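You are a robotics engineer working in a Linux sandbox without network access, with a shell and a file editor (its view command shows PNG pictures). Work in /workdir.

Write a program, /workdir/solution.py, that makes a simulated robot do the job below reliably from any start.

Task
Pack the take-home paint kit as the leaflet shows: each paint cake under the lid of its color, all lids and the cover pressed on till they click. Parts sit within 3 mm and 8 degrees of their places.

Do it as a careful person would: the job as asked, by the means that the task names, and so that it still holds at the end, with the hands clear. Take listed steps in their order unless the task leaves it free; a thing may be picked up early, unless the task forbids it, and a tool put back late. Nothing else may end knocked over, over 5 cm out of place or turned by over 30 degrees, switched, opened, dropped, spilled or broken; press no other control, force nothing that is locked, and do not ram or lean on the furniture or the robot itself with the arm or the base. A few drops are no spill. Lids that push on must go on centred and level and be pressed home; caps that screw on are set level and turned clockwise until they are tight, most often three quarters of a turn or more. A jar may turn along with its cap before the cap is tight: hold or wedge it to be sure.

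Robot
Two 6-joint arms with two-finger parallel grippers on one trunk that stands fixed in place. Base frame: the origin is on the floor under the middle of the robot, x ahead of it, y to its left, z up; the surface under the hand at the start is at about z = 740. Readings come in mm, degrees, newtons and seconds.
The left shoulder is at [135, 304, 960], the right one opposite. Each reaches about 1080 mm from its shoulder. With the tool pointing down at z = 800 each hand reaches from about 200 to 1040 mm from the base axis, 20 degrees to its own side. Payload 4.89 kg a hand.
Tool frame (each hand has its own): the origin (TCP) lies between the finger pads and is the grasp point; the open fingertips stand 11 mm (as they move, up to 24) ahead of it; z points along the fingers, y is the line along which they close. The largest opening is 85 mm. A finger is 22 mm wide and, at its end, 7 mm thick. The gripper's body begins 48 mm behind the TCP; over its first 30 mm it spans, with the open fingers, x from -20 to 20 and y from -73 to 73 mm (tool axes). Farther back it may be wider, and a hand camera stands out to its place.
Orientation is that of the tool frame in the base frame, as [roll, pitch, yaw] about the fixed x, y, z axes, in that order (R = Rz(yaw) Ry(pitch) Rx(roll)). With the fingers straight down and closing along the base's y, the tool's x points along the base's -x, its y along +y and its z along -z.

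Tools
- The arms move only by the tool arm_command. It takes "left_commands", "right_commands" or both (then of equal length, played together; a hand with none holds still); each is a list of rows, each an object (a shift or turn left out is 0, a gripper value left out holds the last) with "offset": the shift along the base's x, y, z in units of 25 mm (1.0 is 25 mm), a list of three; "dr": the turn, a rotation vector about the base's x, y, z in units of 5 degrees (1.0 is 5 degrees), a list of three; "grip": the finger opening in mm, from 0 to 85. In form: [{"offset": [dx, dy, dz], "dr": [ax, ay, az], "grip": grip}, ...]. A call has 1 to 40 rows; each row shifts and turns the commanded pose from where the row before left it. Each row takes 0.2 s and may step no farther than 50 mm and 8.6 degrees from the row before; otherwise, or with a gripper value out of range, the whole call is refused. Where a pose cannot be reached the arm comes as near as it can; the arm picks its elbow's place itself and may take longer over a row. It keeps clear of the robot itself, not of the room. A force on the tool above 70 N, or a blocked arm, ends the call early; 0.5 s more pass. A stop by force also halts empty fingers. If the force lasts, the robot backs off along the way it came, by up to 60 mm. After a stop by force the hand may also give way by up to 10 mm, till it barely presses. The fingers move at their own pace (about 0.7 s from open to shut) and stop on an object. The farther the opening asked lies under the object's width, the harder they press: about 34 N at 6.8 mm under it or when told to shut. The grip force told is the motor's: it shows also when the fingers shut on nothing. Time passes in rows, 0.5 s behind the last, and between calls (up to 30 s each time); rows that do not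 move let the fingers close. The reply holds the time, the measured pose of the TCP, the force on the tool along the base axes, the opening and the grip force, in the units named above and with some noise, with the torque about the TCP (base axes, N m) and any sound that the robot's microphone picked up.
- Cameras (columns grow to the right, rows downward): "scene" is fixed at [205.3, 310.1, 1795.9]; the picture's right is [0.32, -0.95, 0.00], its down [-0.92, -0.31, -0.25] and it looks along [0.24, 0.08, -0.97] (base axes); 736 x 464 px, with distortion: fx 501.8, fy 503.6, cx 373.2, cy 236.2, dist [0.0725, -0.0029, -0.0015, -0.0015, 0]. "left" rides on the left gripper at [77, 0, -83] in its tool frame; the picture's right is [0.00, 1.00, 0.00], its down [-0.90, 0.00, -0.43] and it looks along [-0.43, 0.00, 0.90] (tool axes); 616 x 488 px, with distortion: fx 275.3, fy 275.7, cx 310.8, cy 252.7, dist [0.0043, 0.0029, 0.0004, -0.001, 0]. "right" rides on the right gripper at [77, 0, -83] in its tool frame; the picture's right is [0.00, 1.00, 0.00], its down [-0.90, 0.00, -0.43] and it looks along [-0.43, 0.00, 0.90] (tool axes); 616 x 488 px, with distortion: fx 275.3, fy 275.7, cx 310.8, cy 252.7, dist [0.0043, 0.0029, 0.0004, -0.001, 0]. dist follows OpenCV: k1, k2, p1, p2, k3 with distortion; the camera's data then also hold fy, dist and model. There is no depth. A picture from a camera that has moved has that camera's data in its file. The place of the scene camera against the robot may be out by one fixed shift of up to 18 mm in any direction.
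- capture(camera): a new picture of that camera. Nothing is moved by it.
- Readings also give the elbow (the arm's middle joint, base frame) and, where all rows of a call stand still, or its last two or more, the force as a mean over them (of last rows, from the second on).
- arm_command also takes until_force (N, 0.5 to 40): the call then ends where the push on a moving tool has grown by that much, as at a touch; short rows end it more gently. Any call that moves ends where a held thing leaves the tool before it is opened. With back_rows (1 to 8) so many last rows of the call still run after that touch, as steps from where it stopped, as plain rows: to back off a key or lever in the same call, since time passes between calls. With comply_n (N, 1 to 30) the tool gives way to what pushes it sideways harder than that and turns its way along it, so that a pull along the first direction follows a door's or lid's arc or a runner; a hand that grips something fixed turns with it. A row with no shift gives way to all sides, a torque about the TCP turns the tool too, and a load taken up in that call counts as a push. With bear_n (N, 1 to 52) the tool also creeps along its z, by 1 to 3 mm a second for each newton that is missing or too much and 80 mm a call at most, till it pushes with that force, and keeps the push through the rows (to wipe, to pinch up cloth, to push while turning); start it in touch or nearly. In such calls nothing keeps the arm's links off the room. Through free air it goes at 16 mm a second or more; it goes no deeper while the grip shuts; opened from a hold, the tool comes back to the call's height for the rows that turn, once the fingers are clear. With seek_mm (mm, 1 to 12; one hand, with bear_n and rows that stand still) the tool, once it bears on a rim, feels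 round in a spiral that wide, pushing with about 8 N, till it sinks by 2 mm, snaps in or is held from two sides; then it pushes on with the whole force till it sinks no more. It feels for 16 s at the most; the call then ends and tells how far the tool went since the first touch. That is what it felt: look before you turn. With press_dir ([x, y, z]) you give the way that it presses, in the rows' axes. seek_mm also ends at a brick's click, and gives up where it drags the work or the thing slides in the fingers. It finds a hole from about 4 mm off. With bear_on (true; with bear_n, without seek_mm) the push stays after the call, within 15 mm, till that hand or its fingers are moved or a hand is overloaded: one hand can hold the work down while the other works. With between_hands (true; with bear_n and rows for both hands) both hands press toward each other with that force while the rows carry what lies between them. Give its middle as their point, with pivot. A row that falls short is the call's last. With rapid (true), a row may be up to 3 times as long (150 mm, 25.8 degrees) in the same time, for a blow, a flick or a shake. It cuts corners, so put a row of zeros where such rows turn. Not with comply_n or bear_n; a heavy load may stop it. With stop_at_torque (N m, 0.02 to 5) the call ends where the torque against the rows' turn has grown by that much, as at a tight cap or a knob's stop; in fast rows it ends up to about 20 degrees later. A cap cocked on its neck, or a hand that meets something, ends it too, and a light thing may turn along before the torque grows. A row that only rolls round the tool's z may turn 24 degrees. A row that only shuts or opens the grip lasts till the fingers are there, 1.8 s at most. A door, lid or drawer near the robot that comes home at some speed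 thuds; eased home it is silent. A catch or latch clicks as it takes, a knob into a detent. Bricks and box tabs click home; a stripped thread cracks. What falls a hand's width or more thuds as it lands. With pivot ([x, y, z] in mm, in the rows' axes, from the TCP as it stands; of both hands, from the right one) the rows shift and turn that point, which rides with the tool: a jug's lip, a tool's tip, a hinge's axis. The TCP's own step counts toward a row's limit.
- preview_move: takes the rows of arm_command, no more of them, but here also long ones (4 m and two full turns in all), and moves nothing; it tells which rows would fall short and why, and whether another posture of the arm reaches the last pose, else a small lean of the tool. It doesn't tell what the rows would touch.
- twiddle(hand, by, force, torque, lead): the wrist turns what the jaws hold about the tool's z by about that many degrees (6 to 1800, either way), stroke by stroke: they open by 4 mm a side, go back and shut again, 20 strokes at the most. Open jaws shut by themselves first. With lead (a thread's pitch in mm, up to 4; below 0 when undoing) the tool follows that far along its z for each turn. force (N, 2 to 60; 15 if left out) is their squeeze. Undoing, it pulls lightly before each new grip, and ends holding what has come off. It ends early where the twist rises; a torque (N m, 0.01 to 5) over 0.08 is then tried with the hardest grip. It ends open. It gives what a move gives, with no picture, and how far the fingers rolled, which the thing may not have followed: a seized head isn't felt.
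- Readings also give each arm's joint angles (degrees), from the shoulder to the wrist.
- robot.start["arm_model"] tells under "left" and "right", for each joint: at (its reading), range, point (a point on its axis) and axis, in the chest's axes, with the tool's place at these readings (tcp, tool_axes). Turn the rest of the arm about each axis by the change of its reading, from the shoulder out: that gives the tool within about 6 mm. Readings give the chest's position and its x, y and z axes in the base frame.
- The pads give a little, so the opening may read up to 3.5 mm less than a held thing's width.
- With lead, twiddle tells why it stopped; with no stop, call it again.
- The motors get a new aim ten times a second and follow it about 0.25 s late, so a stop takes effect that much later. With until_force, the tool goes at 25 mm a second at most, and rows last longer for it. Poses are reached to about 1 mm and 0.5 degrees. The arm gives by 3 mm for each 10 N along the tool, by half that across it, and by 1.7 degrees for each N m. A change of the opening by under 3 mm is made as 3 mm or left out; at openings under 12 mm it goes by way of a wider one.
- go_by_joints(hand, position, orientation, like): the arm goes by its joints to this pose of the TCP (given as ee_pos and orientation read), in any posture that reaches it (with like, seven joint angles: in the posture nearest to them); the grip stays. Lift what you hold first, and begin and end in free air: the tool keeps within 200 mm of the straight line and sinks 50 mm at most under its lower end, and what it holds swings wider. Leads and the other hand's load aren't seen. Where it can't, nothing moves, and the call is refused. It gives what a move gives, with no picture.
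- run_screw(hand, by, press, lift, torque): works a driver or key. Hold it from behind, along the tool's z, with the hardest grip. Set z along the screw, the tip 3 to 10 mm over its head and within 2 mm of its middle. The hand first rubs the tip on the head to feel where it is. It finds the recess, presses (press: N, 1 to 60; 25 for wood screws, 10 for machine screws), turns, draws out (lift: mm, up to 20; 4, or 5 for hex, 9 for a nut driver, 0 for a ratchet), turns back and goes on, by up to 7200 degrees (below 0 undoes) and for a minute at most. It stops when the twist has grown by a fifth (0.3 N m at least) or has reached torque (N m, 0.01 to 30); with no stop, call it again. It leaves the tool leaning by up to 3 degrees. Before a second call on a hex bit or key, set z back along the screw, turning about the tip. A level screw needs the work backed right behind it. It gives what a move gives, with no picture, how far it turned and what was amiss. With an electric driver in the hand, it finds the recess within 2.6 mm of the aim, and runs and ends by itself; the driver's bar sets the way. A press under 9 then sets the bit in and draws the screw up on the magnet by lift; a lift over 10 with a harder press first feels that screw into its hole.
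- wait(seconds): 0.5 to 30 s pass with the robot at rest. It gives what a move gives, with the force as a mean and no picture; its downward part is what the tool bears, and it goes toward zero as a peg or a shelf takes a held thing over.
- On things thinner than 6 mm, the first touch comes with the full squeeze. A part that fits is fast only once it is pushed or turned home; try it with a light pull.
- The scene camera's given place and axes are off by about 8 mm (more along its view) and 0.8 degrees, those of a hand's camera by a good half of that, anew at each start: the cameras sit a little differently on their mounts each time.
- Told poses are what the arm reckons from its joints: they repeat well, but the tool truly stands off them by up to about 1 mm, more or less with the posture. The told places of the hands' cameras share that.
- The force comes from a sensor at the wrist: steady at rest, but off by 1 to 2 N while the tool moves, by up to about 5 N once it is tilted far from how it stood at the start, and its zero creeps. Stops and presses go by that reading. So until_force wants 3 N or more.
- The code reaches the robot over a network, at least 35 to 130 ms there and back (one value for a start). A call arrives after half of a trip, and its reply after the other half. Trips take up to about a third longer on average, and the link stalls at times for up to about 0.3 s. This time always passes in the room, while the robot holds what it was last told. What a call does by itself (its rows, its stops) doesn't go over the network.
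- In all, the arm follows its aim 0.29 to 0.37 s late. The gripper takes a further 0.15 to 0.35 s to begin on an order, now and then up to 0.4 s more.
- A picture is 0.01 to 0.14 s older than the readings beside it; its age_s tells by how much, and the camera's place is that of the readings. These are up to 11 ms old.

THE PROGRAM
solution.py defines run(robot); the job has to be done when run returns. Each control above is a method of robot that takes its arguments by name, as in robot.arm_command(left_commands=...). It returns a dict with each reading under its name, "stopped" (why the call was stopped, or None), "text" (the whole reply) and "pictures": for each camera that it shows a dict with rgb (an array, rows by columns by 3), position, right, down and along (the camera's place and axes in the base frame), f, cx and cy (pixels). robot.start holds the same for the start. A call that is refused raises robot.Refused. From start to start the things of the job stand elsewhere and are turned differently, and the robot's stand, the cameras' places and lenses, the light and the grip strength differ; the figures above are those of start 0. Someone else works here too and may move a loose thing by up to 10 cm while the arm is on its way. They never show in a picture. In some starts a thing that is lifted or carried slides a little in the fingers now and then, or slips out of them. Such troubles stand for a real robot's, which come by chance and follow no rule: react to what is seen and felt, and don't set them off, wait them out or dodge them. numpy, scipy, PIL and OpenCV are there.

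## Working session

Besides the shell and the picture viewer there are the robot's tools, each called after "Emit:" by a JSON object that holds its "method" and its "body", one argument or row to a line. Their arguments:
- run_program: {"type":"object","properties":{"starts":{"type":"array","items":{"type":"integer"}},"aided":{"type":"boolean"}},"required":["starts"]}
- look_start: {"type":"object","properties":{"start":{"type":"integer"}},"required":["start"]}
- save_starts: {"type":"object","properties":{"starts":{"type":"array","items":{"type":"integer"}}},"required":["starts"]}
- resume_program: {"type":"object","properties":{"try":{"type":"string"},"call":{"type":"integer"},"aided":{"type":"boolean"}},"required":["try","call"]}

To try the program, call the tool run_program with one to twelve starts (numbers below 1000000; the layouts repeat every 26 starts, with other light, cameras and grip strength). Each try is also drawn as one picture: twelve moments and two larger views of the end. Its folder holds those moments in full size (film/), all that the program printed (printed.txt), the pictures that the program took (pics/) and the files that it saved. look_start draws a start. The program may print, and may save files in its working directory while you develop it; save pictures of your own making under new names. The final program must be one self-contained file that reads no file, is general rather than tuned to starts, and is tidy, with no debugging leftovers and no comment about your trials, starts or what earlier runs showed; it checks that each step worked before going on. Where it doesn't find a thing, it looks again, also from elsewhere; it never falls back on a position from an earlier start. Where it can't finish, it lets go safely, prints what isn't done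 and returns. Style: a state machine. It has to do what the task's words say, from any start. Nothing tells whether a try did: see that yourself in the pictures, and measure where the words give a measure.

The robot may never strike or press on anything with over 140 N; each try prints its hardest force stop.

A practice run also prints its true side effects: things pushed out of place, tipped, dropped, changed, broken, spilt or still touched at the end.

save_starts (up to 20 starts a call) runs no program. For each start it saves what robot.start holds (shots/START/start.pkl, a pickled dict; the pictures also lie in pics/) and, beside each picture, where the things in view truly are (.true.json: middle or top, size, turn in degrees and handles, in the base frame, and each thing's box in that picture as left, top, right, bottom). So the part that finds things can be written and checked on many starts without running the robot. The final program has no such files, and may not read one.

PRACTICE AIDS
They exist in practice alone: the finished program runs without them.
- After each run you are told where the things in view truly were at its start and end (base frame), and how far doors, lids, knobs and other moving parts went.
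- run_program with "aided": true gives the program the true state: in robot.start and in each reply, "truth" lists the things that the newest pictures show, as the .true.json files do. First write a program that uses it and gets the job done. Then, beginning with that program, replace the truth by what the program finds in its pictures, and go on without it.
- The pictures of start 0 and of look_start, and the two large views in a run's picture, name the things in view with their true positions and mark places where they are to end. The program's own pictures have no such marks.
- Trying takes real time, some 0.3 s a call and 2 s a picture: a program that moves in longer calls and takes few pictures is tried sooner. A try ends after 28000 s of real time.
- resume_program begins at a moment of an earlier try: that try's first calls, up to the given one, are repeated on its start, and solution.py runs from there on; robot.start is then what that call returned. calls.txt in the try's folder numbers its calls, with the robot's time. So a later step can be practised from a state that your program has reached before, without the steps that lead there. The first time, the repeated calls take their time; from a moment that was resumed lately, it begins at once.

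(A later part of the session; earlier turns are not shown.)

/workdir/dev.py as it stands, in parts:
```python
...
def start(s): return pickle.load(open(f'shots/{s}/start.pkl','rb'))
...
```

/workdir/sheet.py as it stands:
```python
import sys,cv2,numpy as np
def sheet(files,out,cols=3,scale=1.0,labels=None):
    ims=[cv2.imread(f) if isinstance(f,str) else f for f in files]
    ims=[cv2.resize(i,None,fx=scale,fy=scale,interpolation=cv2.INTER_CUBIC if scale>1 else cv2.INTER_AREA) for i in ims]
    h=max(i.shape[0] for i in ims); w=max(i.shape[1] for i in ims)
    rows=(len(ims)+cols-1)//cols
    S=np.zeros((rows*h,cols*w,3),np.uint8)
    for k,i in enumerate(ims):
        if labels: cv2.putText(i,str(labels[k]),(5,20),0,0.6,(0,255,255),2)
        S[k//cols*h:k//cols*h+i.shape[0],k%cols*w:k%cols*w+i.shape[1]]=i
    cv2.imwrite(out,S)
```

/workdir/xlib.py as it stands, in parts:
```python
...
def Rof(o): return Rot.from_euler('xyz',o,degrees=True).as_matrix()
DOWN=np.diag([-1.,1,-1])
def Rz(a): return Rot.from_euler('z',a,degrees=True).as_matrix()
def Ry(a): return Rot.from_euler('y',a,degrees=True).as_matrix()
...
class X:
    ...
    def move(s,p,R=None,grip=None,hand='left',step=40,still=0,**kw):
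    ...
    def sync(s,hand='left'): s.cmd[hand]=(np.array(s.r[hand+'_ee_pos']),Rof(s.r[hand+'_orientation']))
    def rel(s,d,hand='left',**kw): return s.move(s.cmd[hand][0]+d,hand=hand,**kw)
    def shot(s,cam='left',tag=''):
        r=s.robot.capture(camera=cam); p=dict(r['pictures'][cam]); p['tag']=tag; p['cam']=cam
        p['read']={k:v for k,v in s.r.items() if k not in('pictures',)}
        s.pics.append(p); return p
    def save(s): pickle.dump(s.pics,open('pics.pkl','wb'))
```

View /workdir/v/a.png

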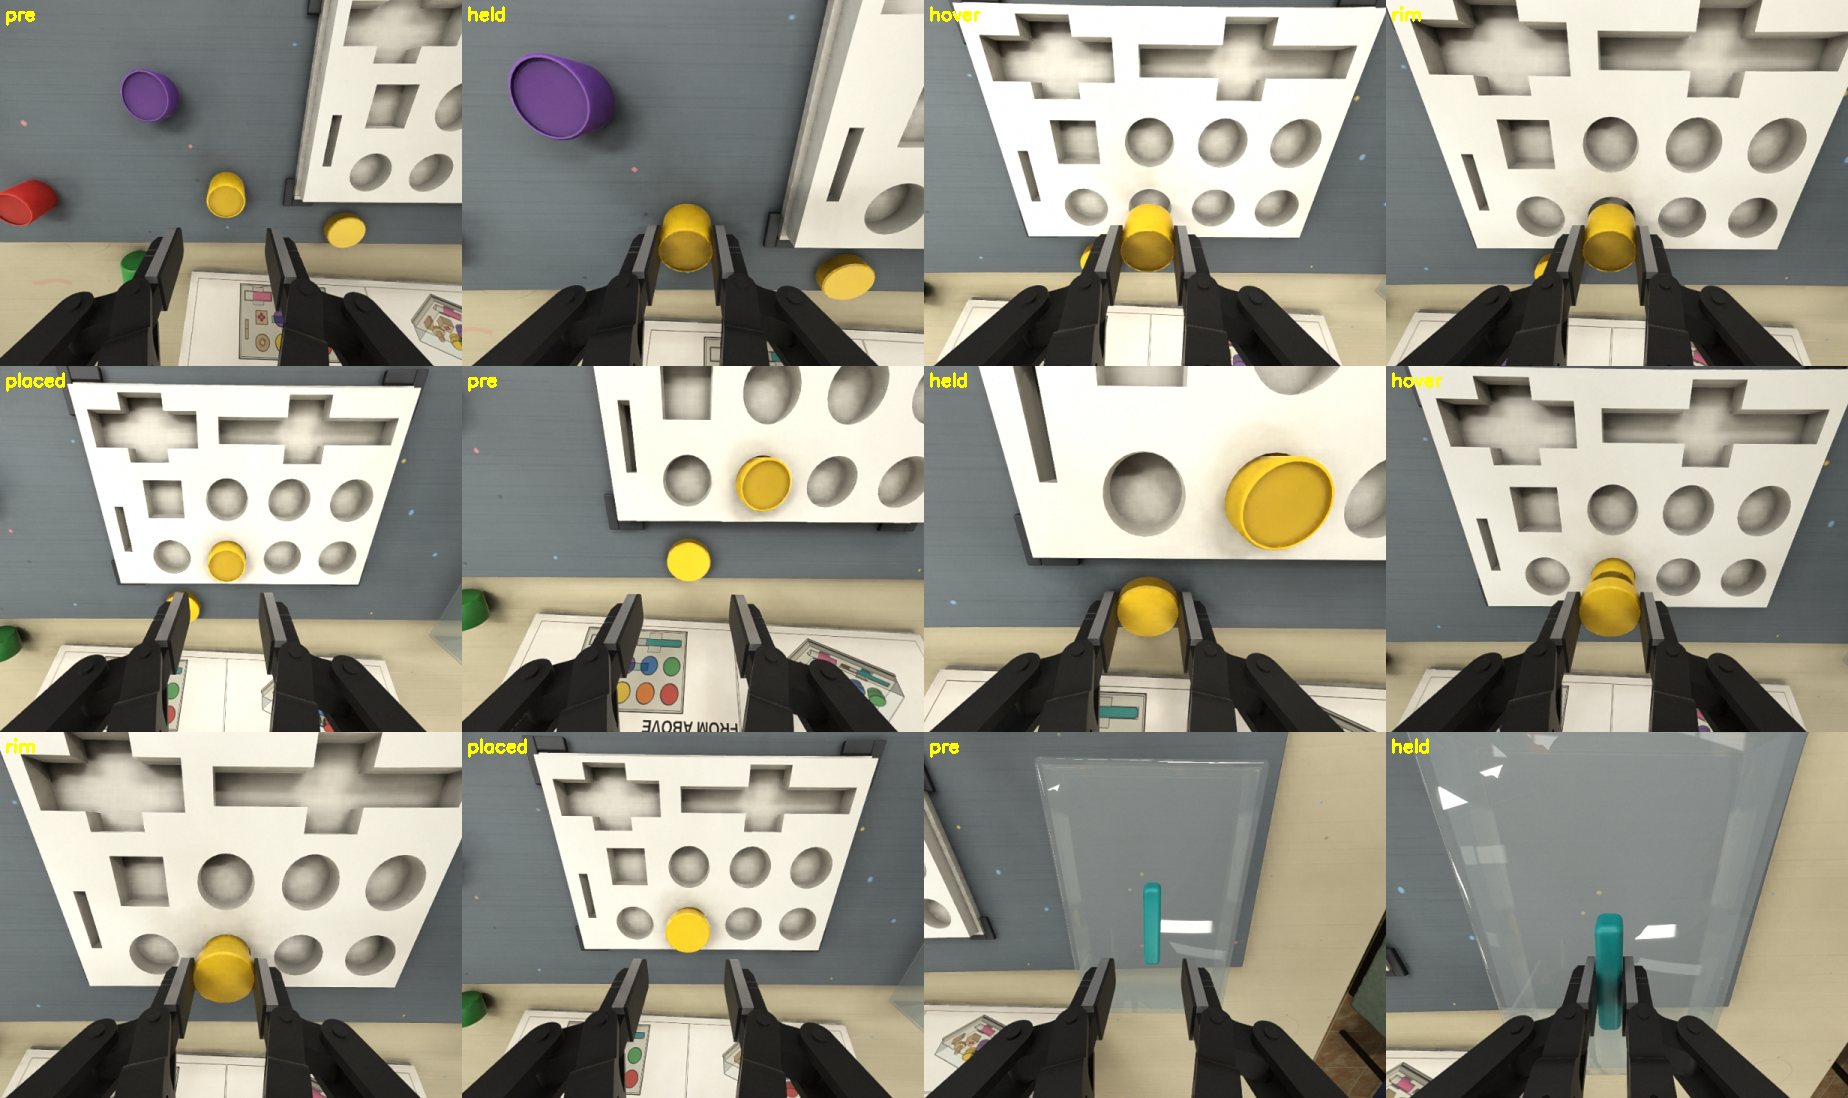

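```bash
cd /workdir; cat > solution.py <<'E'
import sys; sys.path.insert(0,'/workdir')
from xlib import *
def run(robot):
    x=X(robot)
    def rows(steps,**kw):
        r=robot.arm_command(left_commands=[dict(offset=list(np.array(s)/25.)) for s in steps],**kw); x.r=r
        print(np.round(r['left_ee_pos'],1),r['left_orientation'],r['left_wrist_force'],r['left_ft_torque'],r['stopped'],[l for l in r['text'].split('\n') if not l.startswith(('left','right','chest','t:'))],[k for k in r if not k.startswith(('left','right','chest'))])
        return r
    for i in range(10):
        r=rows([[0,0,-1.5],[0,0,0]])
        if r['left_wrist_force'][2]>40: break
    print(r['text'])
    rows([[0,0,10],[0,0,0]])
    rows([[0,0,3],[0,0,0]])
    rows([[0,0,3],[0,0,0]])
    x.shot(tag='a');x.save()
E
```

```text
(no output)
```

Emit:
{"method": "resume_program", "body": {
  "try": "006_start0",
  "call": 80
}}

```text
start 0: the program ran to its end; ended at 142 s after 14 calls; force stops 0; side effects: pk yellow lid is still touched; picture: runs/007_start0/film.png
truly, at the start (base frame, mm): paint cake middle [583.0, 140.0, 766.0], turned -45.0 degrees; paint cake middle [315.0, 157.0, 760.0], turned 87.0 degrees; paint cake middle [574.0, 316.0, 766.0], turned -107.0 degrees; paint cake middle [674.0, 215.0, 756.0], turned 83.0 degrees; paint cake middle [423.0, 137.0, 766.0], turned -4.0 degrees; paint cake middle [498.0, 261.0, 766.0], turned -9.0 degrees; paint dauber middle [419.0, 86.0, 771.0], turned -19.0 degrees; flower stamp middle [285.0, 240.0, 754.0], turned 161.0 degrees; wooden house middle [370.0, 675.0, 772.0], turned -90.0 degrees; kit brush middle [369.0, 322.0, 759.0], turned -14.0 degrees; paste stick middle [343.0, 799.0, 762.0], turned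 89.0 degrees; paint lid middle [335.0, 78.0, 753.0], turned -114.0 degrees; paint lid middle [364.0, 375.0, 757.0], turned 1.0 degrees; paint lid middle [619.0, 435.0, 757.0], turned -86.0 degrees; paint lid middle [396.0, 255.0, 757.0], turned -5.0 degrees; paint lid middle [500.0, 108.0, 757.0], turned -145.0 degrees
truly, at the end (base frame, mm): paint cake middle [583.0, 140.0, 766.0], turned -45.0 degrees; paint cake middle [315.0, 157.0, 759.0], turned 87.0 degrees; paint cake middle [552.0, 483.0, 777.0], turned -105.0 degrees; paint cake middle [674.0, 215.0, 756.0], turned 83.0 degrees; paint cake middle [423.0, 137.0, 766.0], turned -4.0 degrees; paint cake middle [497.0, 264.0, 766.0], turned -5.0 degrees; paint dauber middle [419.0, 86.0, 771.0], turned -19.0 degrees; paste stick middle [343.0, 799.0, 762.0], turned 89.0 degrees; paint lid middle [335.0, 78.0, 753.0], turned -115.0 degrees; paint lid middle [552.0, 483.0, 790.0], turned -78.0 degrees; paint lid middle [396.0, 255.0, 757.0], turned -5.0 degrees; paint lid middle [500.0, 108.0, 757.0], turned -145.0 degrees; paint lid middle [591.0, 65.0, 752.0], turned 81.0 degrees; case cover middle [551.0, 804.0, 785.0], turned -2.0 degrees; kit case middle [505.0, 495.0, 761.0], turned -90.0 degrees; paint kit board middle [485.0, 495.0, 751.0], turned -90.0 degrees
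[552.9 483.2 803. ] [180.0, 0.1, 179.9] [-0.7, -0.7, 14.9] [0.1, -0.04, 0.01] None [] ['stopped', 'text', 't', 'pictures']
[552.9 483.2 802.3] [180.0, 0.1, 179.9] [-0.7, 0.0, 15.0] [0.09, -0.07, 0.0] None ['heard: snap'] ['stopped', 'text', 't', 'heard', 'pictures']
[553.  483.2 802.3] [180.0, 0.1, 179.9] [-1.1, -0.5, 17.5] [0.07, -0.04, 0.01] None [] ['stopped', 'text', 't', 'pictures']
[553.2 483.3 801.9] [180.0, 0.2, 179.9] [-1.7, -0.8, 21.5] [0.07, -0.05, -0.01] None [] ['stopped', 'text', 't', 'pictures']
[553.3 483.3 800.4] [180.0, 0.2, 179.9] [-1.4, -0.7, 21.7] [0.08, -0.02, 0.0] None [] ['stopped', 'text', 't', 'pictures']
[553.6 483.3 799. ] [180.0, 0.2, 179.9] [-1.4, -0.8, 21.1] [0.12, -0.05, -0.01] None [] ['stopped', 'text', 't', 'pictures']
[553.7 483.5 797.7] [180.0, 0.2, 179.9] [-1.9, -0.8, 21.0] [0.09, -0.09, 0.01] None [] ['stopped', 'text', 't', 'pictures']
[553.7 483.5 797. ] [179.9, 0.3, 179.9] [-0.4, -0.2, 22.1] [0.05, -0.11, 0.01] None [] ['stopped', 'text', 't', 'pictures']
[553.6 483.6 795.1] [179.9, 0.3, 179.9] [-0.5, -0.4, 22.2] [0.07, -0.14, 0.0] None [] ['stopped', 'text', 't', 'pictures']
[553.7 483.5 793. ] [179.9, 0.3, 179.9] [0.4, -0.3, 23.2] [0.05, -0.05, -0.02] None [] ['stopped', 'text', 't', 'pictures']
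t: 138.8
left_ee_pos: [553.7, 483.5, 793.0]
left_orientation: [179.9, 0.3, 179.9]
left_wrist_force: [0.4, -0.3, 23.2]
left_ft_torque: [0.05, -0.05, -0.02]
left_opening: 36.4
left_gripper_force: 33.5
left_joint angles: [-23.0, 21.3, 0.0, 123.8, 145.4, 89.9, -23.1]
left_elbow: [205.0, 473.9, 1356.0]
right_ee_pos: [449.5, -350.0, 1099.6]
right_orientation: [180.0, 0.0, -180.0]
right_wrist_force: [0.1, 0.2, 0.3]
right_ft_torque: [-0.02, 0.01, 0.01]
right_opening: 85.3
right_gripper_force: 0.0
right_joint angles: [-9.5, -16.2, 0.0, 110.1, 93.9, 90.0, -9.5]
right_elbow: [-56.1, -393.0, 1367.9]
left joints allow a turn about the tool's z of: [150.0, -190.0]
chest position: [-0.2, -0.3, 960.0]
chest axes: [[1.0, 0.0, 0.0004], [0.0, 1.0, 0.0004], [-0.0004, -0.0004, 1.0]]
[551.8 483.1 793.9] [-179.9, -0.1, 179.9] [-0.3, 0.1, -0.4] [0.02, -0.09, -0.01] None [] ['stopped', 'text', 't', 'pictures']
[552.7 483.2 797. ] [-179.9, -0.1, 179.9] [-0.6, -0.2, -0.3] [0.02, -0.1, 0.0] None [] ['stopped', 'text', 't', 'pictures']
[552.8 483.  799.8] [-179.9, -0.1, 179.9] [-0.5, 0.0, -0.7] [0.0, -0.08, -0.01] None [] ['stopped', 'text', 't', 'pictures']
```

```bash
cd /workdir; cat > solution.py <<'E'
import sys; sys.path.insert(0,'/workdir')
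from xlib import *
def run(robot):
    x=X(robot)
    def rows(steps,**kw):
        r=robot.arm_command(left_commands=[dict(offset=list(np.array(s)/25.)) for s in steps],**kw); x.r=r
        print(np.round(r['left_ee_pos'],1),r['left_orientation'],r['left_wrist_force'],r['left_ft_torque'],r['stopped'],r.get('heard'))
        return r
    rows([[0,0,0],[0,0,0]])
    for i in range(16):
        r=rows([[0,0,-1.5],[0,0,0]])
        if r['left_wrist_force'][2]>58: break
    x.shot(tag='a')
    x.sync(); x.rel([0,0,0],grip=46,still=3); x.rel([0,0,80]); x.shot(tag='placed')
    x.move([505,300,900],Rz(90)@Ry(35)@DOWN); x.shot(tag='side')
    x.save()
E
```

```text
(no output)
```

Emit:
{"method": "resume_program", "body": {
  "try": "006_start0",
  "call": 110
}}

```text
start 0: the program ran to its end; ended at 187 s after 19 calls; force stops 0; side effects: none; picture: runs/008_start0/film.png
truly, at the start (base frame, mm): paint cake middle [583.0, 140.0, 766.0], turned -45.0 degrees; paint cake middle [315.0, 157.0, 760.0], turned 87.0 degrees; paint cake middle [574.0, 316.0, 766.0], turned -107.0 degrees; paint cake middle [674.0, 215.0, 756.0], turned 83.0 degrees; paint cake middle [423.0, 137.0, 766.0], turned -4.0 degrees; paint cake middle [498.0, 261.0, 766.0], turned -9.0 degrees; paint dauber middle [419.0, 86.0, 771.0], turned -19.0 degrees; flower stamp middle [285.0, 240.0, 754.0], turned 161.0 degrees; wooden house middle [370.0, 675.0, 772.0], turned -90.0 degrees; kit brush middle [369.0, 322.0, 759.0], turned -14.0 degrees; paste stick middle [343.0, 799.0, 762.0], turned 89.0 degrees; paint lid middle [335.0, 78.0, 753.0], turned -114.0 degrees; paint lid middle [364.0, 375.0, 757.0], turned 1.0 degrees; paint lid middle [619.0, 435.0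, 757.0], turned -86.0 degrees; paint lid middle [396.0, 255.0, 757.0], turned -5.0 degrees; paint lid middle [500.0, 108.0, 757.0], turned -145.0 degrees
truly, at the end (base frame, mm): paint cake middle [583.0, 140.0, 766.0], turned -45.0 degrees; paint cake middle [315.0, 157.0, 759.0], turned 87.0 degrees; paint cake middle [674.0, 215.0, 756.0], turned 83.0 degrees; paint cake middle [423.0, 137.0, 766.0], turned -4.0 degrees; paint cake middle [497.0, 264.0, 766.0], turned -5.0 degrees; paint dauber middle [419.0, 86.0, 771.0], turned -19.0 degrees; flower stamp middle [285.0, 240.0, 754.0], turned 161.0 degrees; wooden house middle [370.0, 675.0, 772.0], turned -90.0 degrees; kit brush middle [369.0, 322.0, 759.0], turned -14.0 degrees; paste stick middle [343.0, 799.0, 762.0], turned 89.0 degrees; paint lid middle [335.0, 78.0, 753.0], turned -115.0 degrees; paint lid middle [364.0, 375.0, 757.0], turned 1.0 degrees; paint lid middle [396.0, 255.0, 757.0], turned -5.0 degrees; paint lid middle [500.0, 108.0, 757.0], turned -145.0 degrees; paint lid middle [591.0, 64.0, 752.0], turned 81.0 degrees; case cover middle [506.0, 492.0, 797.0], turned 90.0 degrees
[505.8 494.6 836.9] [-179.8, -0.1, -90.2] [-4.1, -2.0, 19.8] [0.1, 0.11, 0.01] None None
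[505.8 494.6 836.9] [-179.7, -0.1, -90.2] [-5.5, -2.3, 24.9] [0.03, 0.07, -0.06] None None
[505.8 494.6 836.9] [-179.7, 0.0, -90.2] [-5.9, -2.5, 27.7] [-0.06, 0.07, 0.07] None None
[505.8 494.6 836.9] [-179.7, 0.0, -90.2] [-6.6, -2.9, 32.5] [0.05, 0.14, 0.07] None None
[505.8 494.6 836.9] [-179.6, 0.0, -90.2] [-4.4, -2.0, 34.5] [-0.04, 0.14, 0.04] None None
[505.8 494.6 836.8] [-179.6, 0.0, -90.2] [-5.5, -2.5, 40.0] [-0.02, 0.14, 0.02] None None
[505.9 494.5 835.2] [-179.7, 0.1, -90.2] [-4.5, -2.3, 37.4] [0.02, 0.18, 0.07] None None
[505.9 494.5 835.2] [-179.7, 0.1, -90.2] [-7.6, -3.2, 40.5] [0.05, 0.22, 0.04] None None
[506.  494.5 835.2] [-179.7, 0.1, -90.2] [-8.8, -3.5, 45.9] [0.02, 0.25, 0.05] None None
[506.  494.5 835.1] [-179.7, 0.2, -90.2] [-6.3, -2.9, 47.7] [0.03, 0.29, 0.02] None None
[506.1 494.5 835.1] [-179.7, 0.3, -90.2] [-7.1, -3.6, 52.7] [0.09, 0.32, 0.01] None None
[506.1 494.5 835.1] [-179.7, 0.3, -90.2] [-7.7, -3.8, 55.3] [0.1, 0.33, 0.01] None None
[506.1 494.5 835. ] [-179.6, 0.5, -90.2] [-8.7, -4.5, 60.5] [0.16, 0.36, 0.01] None None
move left [506.1 494.5 835. ] err [ 0.4  0.3 -0.1] [0.  0.2 0.1] t 183.9 F [-0.4, -0.4, 0.5] open 46.3 None real 4.5 []
move left [506.1 494.5 915. ] err [ -0.8  -0.1 -23.5] [-0.6  0.4  0.1] t 185.1 F [-0.4, -0.2, -0.1] open 46.3 None real 0.7 []
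move left [505 300 900] err [ -0.6  -0.1 -23. ] [-0.2  0.5 -0.3] t 187.0 F [-1.9, -1.1, -0.9] open 46.3 None real 1.4 []
```

```bash
cd /workdir; cat > solution.py <<'E'
import sys; sys.path.insert(0,'/workdir')
from xlib import *
def run(robot):
    x=X(robot)
    def rows(steps,**kw):
        r=robot.arm_command(left_commands=[dict(offset=list(np.array(s)/25.)) for s in steps],**kw); x.r=r
        print(np.round(r['left_ee_pos'],1),r['left_orientation'],r['left_wrist_force'],r['left_ft_torque'],r['stopped'],r.get('heard'))
        return r
    rows([[0,0,0],[0,0,0]]); x.sync()
    x.move([505.3,498.6,848],step=5,still=1); x.shot(tag='hover')
    x.move([505.3,498.6,820],step=1,until_force=5)
    n=0
    for i in range(16):
        r=rows([[0,0,-1.5],[0,0,0]]); n+=1
        if r['left_wrist_force'][2]>58 or r.get('heard'): break
    x.shot(tag='a')
    rows([[0,0,1.5*n-2],[0,0,0]])
    x.sync(); x.rel([0,0,0],grip=46,still=3); x.rel([0,0,80]); x.shot(tag='placed')
    x.move([505,300,900],Rz(90)@Ry(-35)@DOWN); x.shot(tag='side')
    x.move([350,495,900],Ry(-35)@DOWN); x.shot(tag='side')
    x.save()
E
```

```text
(no output)
```

Emit:
{"method": "resume_program", "body": {
  "try": "006_start0",
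  "call": 93
}}

```text
start 0: the program ran to its end; ended at 170 s after 20 calls; force stops 0; side effects: none; picture: runs/009_start0/film.png
truly, at the start (base frame, mm): paint cake middle [583.0, 140.0, 766.0], turned -45.0 degrees; paint cake middle [315.0, 157.0, 760.0], turned 87.0 degrees; paint cake middle [574.0, 316.0, 766.0], turned -107.0 degrees; paint cake middle [674.0, 215.0, 756.0], turned 83.0 degrees; paint cake middle [423.0, 137.0, 766.0], turned -4.0 degrees; paint cake middle [498.0, 261.0, 766.0], turned -9.0 degrees; paint dauber middle [419.0, 86.0, 771.0], turned -19.0 degrees; flower stamp middle [285.0, 240.0, 754.0], turned 161.0 degrees; wooden house middle [370.0, 675.0, 772.0], turned -90.0 degrees; kit brush middle [369.0, 322.0, 759.0], turned -14.0 degrees; paste stick middle [343.0, 799.0, 762.0], turned 89.0 degrees; paint lid middle [335.0, 78.0, 753.0], turned -114.0 degrees; paint lid middle [364.0, 375.0, 757.0], turned 1.0 degrees; paint lid middle [619.0, 435.0, 757.0], turned -86.0 degrees; paint lid middle [396.0, 255.0, 757.0], turned -5.0 degrees; paint lid middle [500.0, 108.0, 757.0], turned -145.0 degrees
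truly, at the end (base frame, mm): paint cake middle [583.0, 140.0, 766.0], turned -45.0 degrees; paint cake middle [315.0, 157.0, 759.0], turned 87.0 degrees; paint cake middle [553.0, 483.0, 771.0], turned -107.0 degrees; paint cake middle [674.0, 215.0, 756.0], turned 83.0 degrees; paint cake middle [423.0, 137.0, 766.0], turned -4.0 degrees; paint cake middle [497.0, 264.0, 766.0], turned -5.0 degrees; paint dauber middle [419.0, 86.0, 771.0], turned -19.0 degrees; flower stamp middle [285.0, 240.0, 754.0], turned 161.0 degrees; wooden house middle [370.0, 675.0, 772.0], turned -90.0 degrees; kit brush middle [369.0, 322.0, 759.0], turned -14.0 degrees; paste stick middle [343.0, 799.0, 762.0], turned 89.0 degrees; paint lid middle [335.0, 78.0, 753.0], turned -115.0 degrees; paint lid middle [364.0, 375.0, 757.0], turned 1.0 degrees; paint lid middle [552.0, 483.0, 784.0], turned -81.0 degrees; paint lid middle [396.0, 255.0, 757.0], turned -5.0 degrees; paint lid middle [500.0, 108.0, 757.0], turned -145.0 degrees
[505.1 494.3 845.2] [-179.9, 0.1, -90.2] [-0.8, -0.5, -1.8] [0.09, -0.13, 0.0] None None
move left [505.3 498.6 848. ] err [0.6 0.3 0.1] [0. 0. 0.] t 147.3 F [-0.6, -0.9, -2.2] open 14.0 None real 1.1 []
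move left [505.3 498.6 820. ] err [ 0.5  0.2 10.2] [0.  0.1 0. ] t 152.5 F [-0.6, -0.3, -1.0] open 14.0 stopped in row 22 (left hand): the force on the tool changed by as much as was asked; the commanded pose now lies on the row's line, as far along as the tool got real 5.4 ["stopped in row 22 (left hand): the force on the tool changed by as much as was asked; the commanded pose now lies on the row's line, as far along as the tool got"]
[505.8 498.9 829.9] [-179.9, -0.1, -90.2] [-0.6, 0.2, 2.4] [-0.09, -0.14, 0.0] None None
[505.9 498.9 829.9] [-179.9, -0.1, -90.2] [-1.3, 0.0, 5.8] [-0.13, -0.09, 0.01] None None
[506.1 499.  829.8] [-179.9, -0.1, -90.2] [-1.9, -0.5, 11.1] [-0.12, -0.05, 0.01] None None
[506.3 499.  829.8] [-179.9, -0.1, -90.2] [-2.5, -0.5, 13.8] [-0.15, 0.01, 0.0] None None
[506.4 499.1 829.8] [-179.9, -0.1, -90.2] [-1.2, -0.3, 18.3] [-0.17, 0.04, 0.02] None None
[506.4 499.1 829.7] [-179.8, 0.0, -90.2] [-1.9, -0.5, 20.7] [-0.18, 0.01, 0.03] None None
[506.  498.9 828.8] [-179.8, 0.0, -90.2] [-4.1, -1.6, 22.9] [-0.25, -0.02, 0.0] None snap
[506.  498.9 828.8] [-179.8, 0.0, -90.2] [-0.6, -0.1, -1.1] [0.11, -0.32, 0.06] None None
move left [506.  498.9 828.8] err [-0.1  0.  -1. ] [0. 0. 0.] t 163.9 F [-1.1, -0.2, 0.4] open 46.3 None real 1.8 []
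move left [506.  498.9 908.8] err [-0.2  0.  -1.1] [ 0.1 -0.1 -0. ] t 165.0 F [-1.3, -0.4, -0.3] open 46.3 None real 0.7 []
move left [505 300 900] err [-0.4 -0.3 -1.4] [0.1 0.2 0. ] t 166.9 F [-0.6, 0.3, 0.1] open 46.3 None real 1.2 []
move left [350 495 900] err [ 59.6 -75.7  -1.6] [ 0.  -0.  34.9] t 169.4 F [-1.7, 0.2, -1.1] open 46.3 None real 1.2 []
```

```bash
cd /workdir; python -c "
from dev import *
from xlib import Rof
np.set_printoptions(suppress=True,linewidth=200)
for s in range(0,26,2):
    d=start(s)
    o=[]
    for h in('left','right'):
        p=d['pictures'][h]; R=Rof(d[h+'_orientation'])
        o+=[((p['position']-d[h+'_ee_pos'])@R).round(1),(p['along']@R).round(3),round(p['f']),p['rgb'].shape[:2]]
    p=d['pictures']['scene']
    print(s,*o,np.round(p['position']),round(p['f']),p['rgb'].shape[:2])
print(start(0)['text'])
print([k for k in start(0)])
"; cat runs/009_start0/printed.txt | head -0
```

```text
0 [ 75.9   0.3 -82.2] [-0.43  -0.002  0.903] 275 (488, 616) [ 76.6   0.6 -84. ] [-0.43  -0.001  0.903] 275 (488, 616) [ 205.  310. 1796.] 502 (464, 736)
2 [ 76.6  -1.1 -82. ] [-0.43   0.002  0.903] 275 (488, 616) [ 76.    0.5 -83.9] [-0.43   0.     0.903] 275 (488, 616) [ 342.  438. 2112.] 616 (464, 736)
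4 [ 75.6  -0.2 -81.8] [-0.429 -0.002  0.903] 275 (488, 616) [ 76.9   1.  -83.9] [-0.429 -0.001  0.903] 275 (488, 616) [ 528.   41. 1875.] 502 (464, 736)
6 [ 77.7  -1.  -81.8] [-0.431  0.     0.902] 275 (488, 616) [ 76.   -0.6 -83.3] [-0.431  0.001  0.902] 275 (488, 616) [ 708.  430. 1810.] 539 (464, 736)
8 [ 77.8   1.1 -81.4] [-0.429  0.001  0.903] 275 (488, 616) [ 77.8  -0.8 -83.9] [-0.43   0.001  0.903] 275 (488, 616) [  29. 1079. 1483.] 616 (464, 736)
10 [ 77.1  -1.4 -81.7] [-0.429  0.001  0.904] 275 (488, 616) [ 76.1  -0.3 -83.9] [-0.429  0.002  0.903] 275 (488, 616) [ 489.  166. 1853.] 536 (464, 736)
12 [ 77.8   1.1 -81.6] [-0.431  0.001  0.902] 275 (488, 616) [ 77.7  -0.7 -84.1] [-0.431  0.001  0.902] 275 (488, 616) [ 232.  676. 1795.] 402 (464, 736)
14 [ 75.9   0.6 -81.8] [-0.432 -0.001  0.902] 275 (488, 616) [ 77.5   1.  -83.7] [-0.431 -0.     0.902] 275 (488, 616) [ 874.  394. 1814.] 507 (464, 736)
16 [ 76.    1.1 -81.6] [-0.431  0.001  0.902] 275 (488, 616) [ 77.6   0.7 -83.8] [-0.431  0.001  0.902] 275 (488, 616) [ 631.  150. 1838.] 608 (464, 736)
18 [ 75.8  -0.4 -81.6] [-0.429  0.     0.903] 275 (488, 616) [ 76.8   1.  -83.9] [-0.43   0.     0.903] 275 (488, 616) [ 770.  268. 1839.] 486 (464, 736)
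20 [ 77.3  -1.1 -81.8] [-0.429 -0.001  0.903] 275 (488, 616) [ 76.1  -0.2 -83.4] [-0.43  -0.     0.903] 275 (488, 616) [ 373.   64. 1749.] 524 (464, 736)
22 [ 77.6   0.1 -82. ] [-0.43  -0.001  0.903] 275 (488, 616) [ 76.5  -0.9 -83.5] [-0.43  -0.     0.903] 275 (488, 616) [ 497.  308. 1856.] 616 (464, 736)
24 [ 77.4  -0.8 -82.1] [-0.43  -0.001  0.903] 275 (488, 616) [ 76.1  -0.6 -83.6] [-0.431 -0.     0.902] 275 (488, 616) [ 116.  280. 2122.] 616 (464, 736)
t: 0.0
left_ee_pos: [375.1, 464.3, 1007.9]
left_orientation: [179.9, 0.2, -179.9]
left_wrist_force: [0.0, 0.0, 0.0]
left_ft_torque: [0.0, 0.0, 0.0]
left_opening: 85.3
left_gripper_force: 0.0
left_joint angles: [-32.9, -27.2, 0.0, 130.2, 103.2, 90.0, -32.9]
left_elbow: [-99.0, 308.9, 1337.9]
right_ee_pos: [560.6, 0.5, 1013.0]
right_orientation: [180.0, 0.0, -180.0]
right_wrist_force: [0.0, 0.0, 0.0]
right_ft_torque: [0.0, 0.0, 0.0]
right_opening: 85.3
right_gripper_force: 0.0
right_joint angles: [28.2, 22.2, 0.0, 82.3, 104.5, 90.0, 28.2]
right_elbow: [198.0, -338.0, 1353.2]
chest position: [0.1, -0.0, 960.0]
chest axes: [[1.0, 0.0, 0.0], [0.0, 1.0, 0.0], [0.0, 0.0, 1.0]]
['stopped', 'text', 't', 'left_ee_pos', 'left_orientation', 'left_wrist_force', 'left_ft_torque', 'left_opening', 'left_gripper_force', 'left_joint angles', 'left_elbow', 'right_ee_pos', 'right_orientation', 'right_wrist_force', 'right_ft_torque', 'right_opening', 'right_gripper_force', 'right_joint angles', 'right_elbow', 'chest position', 'chest axes', 'pictures', 'arm_model']
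```

```bash
cd /workdir; python -c "
from dev import *
P=pickle.load(open('runs/005_start0/pics.pkl','rb'))
Q=[p for p in P if p['tag'] in('house','fing')]+pickle.load(open('runs/009_start0/pics.pkl','rb'))[:4]
sheet([p['rgb'][:,:,::-1].copy() for p in Q][:12],'v/a.png',4,0.75,[p['tag'] for p in Q])
"
```

```text
(no output)
```

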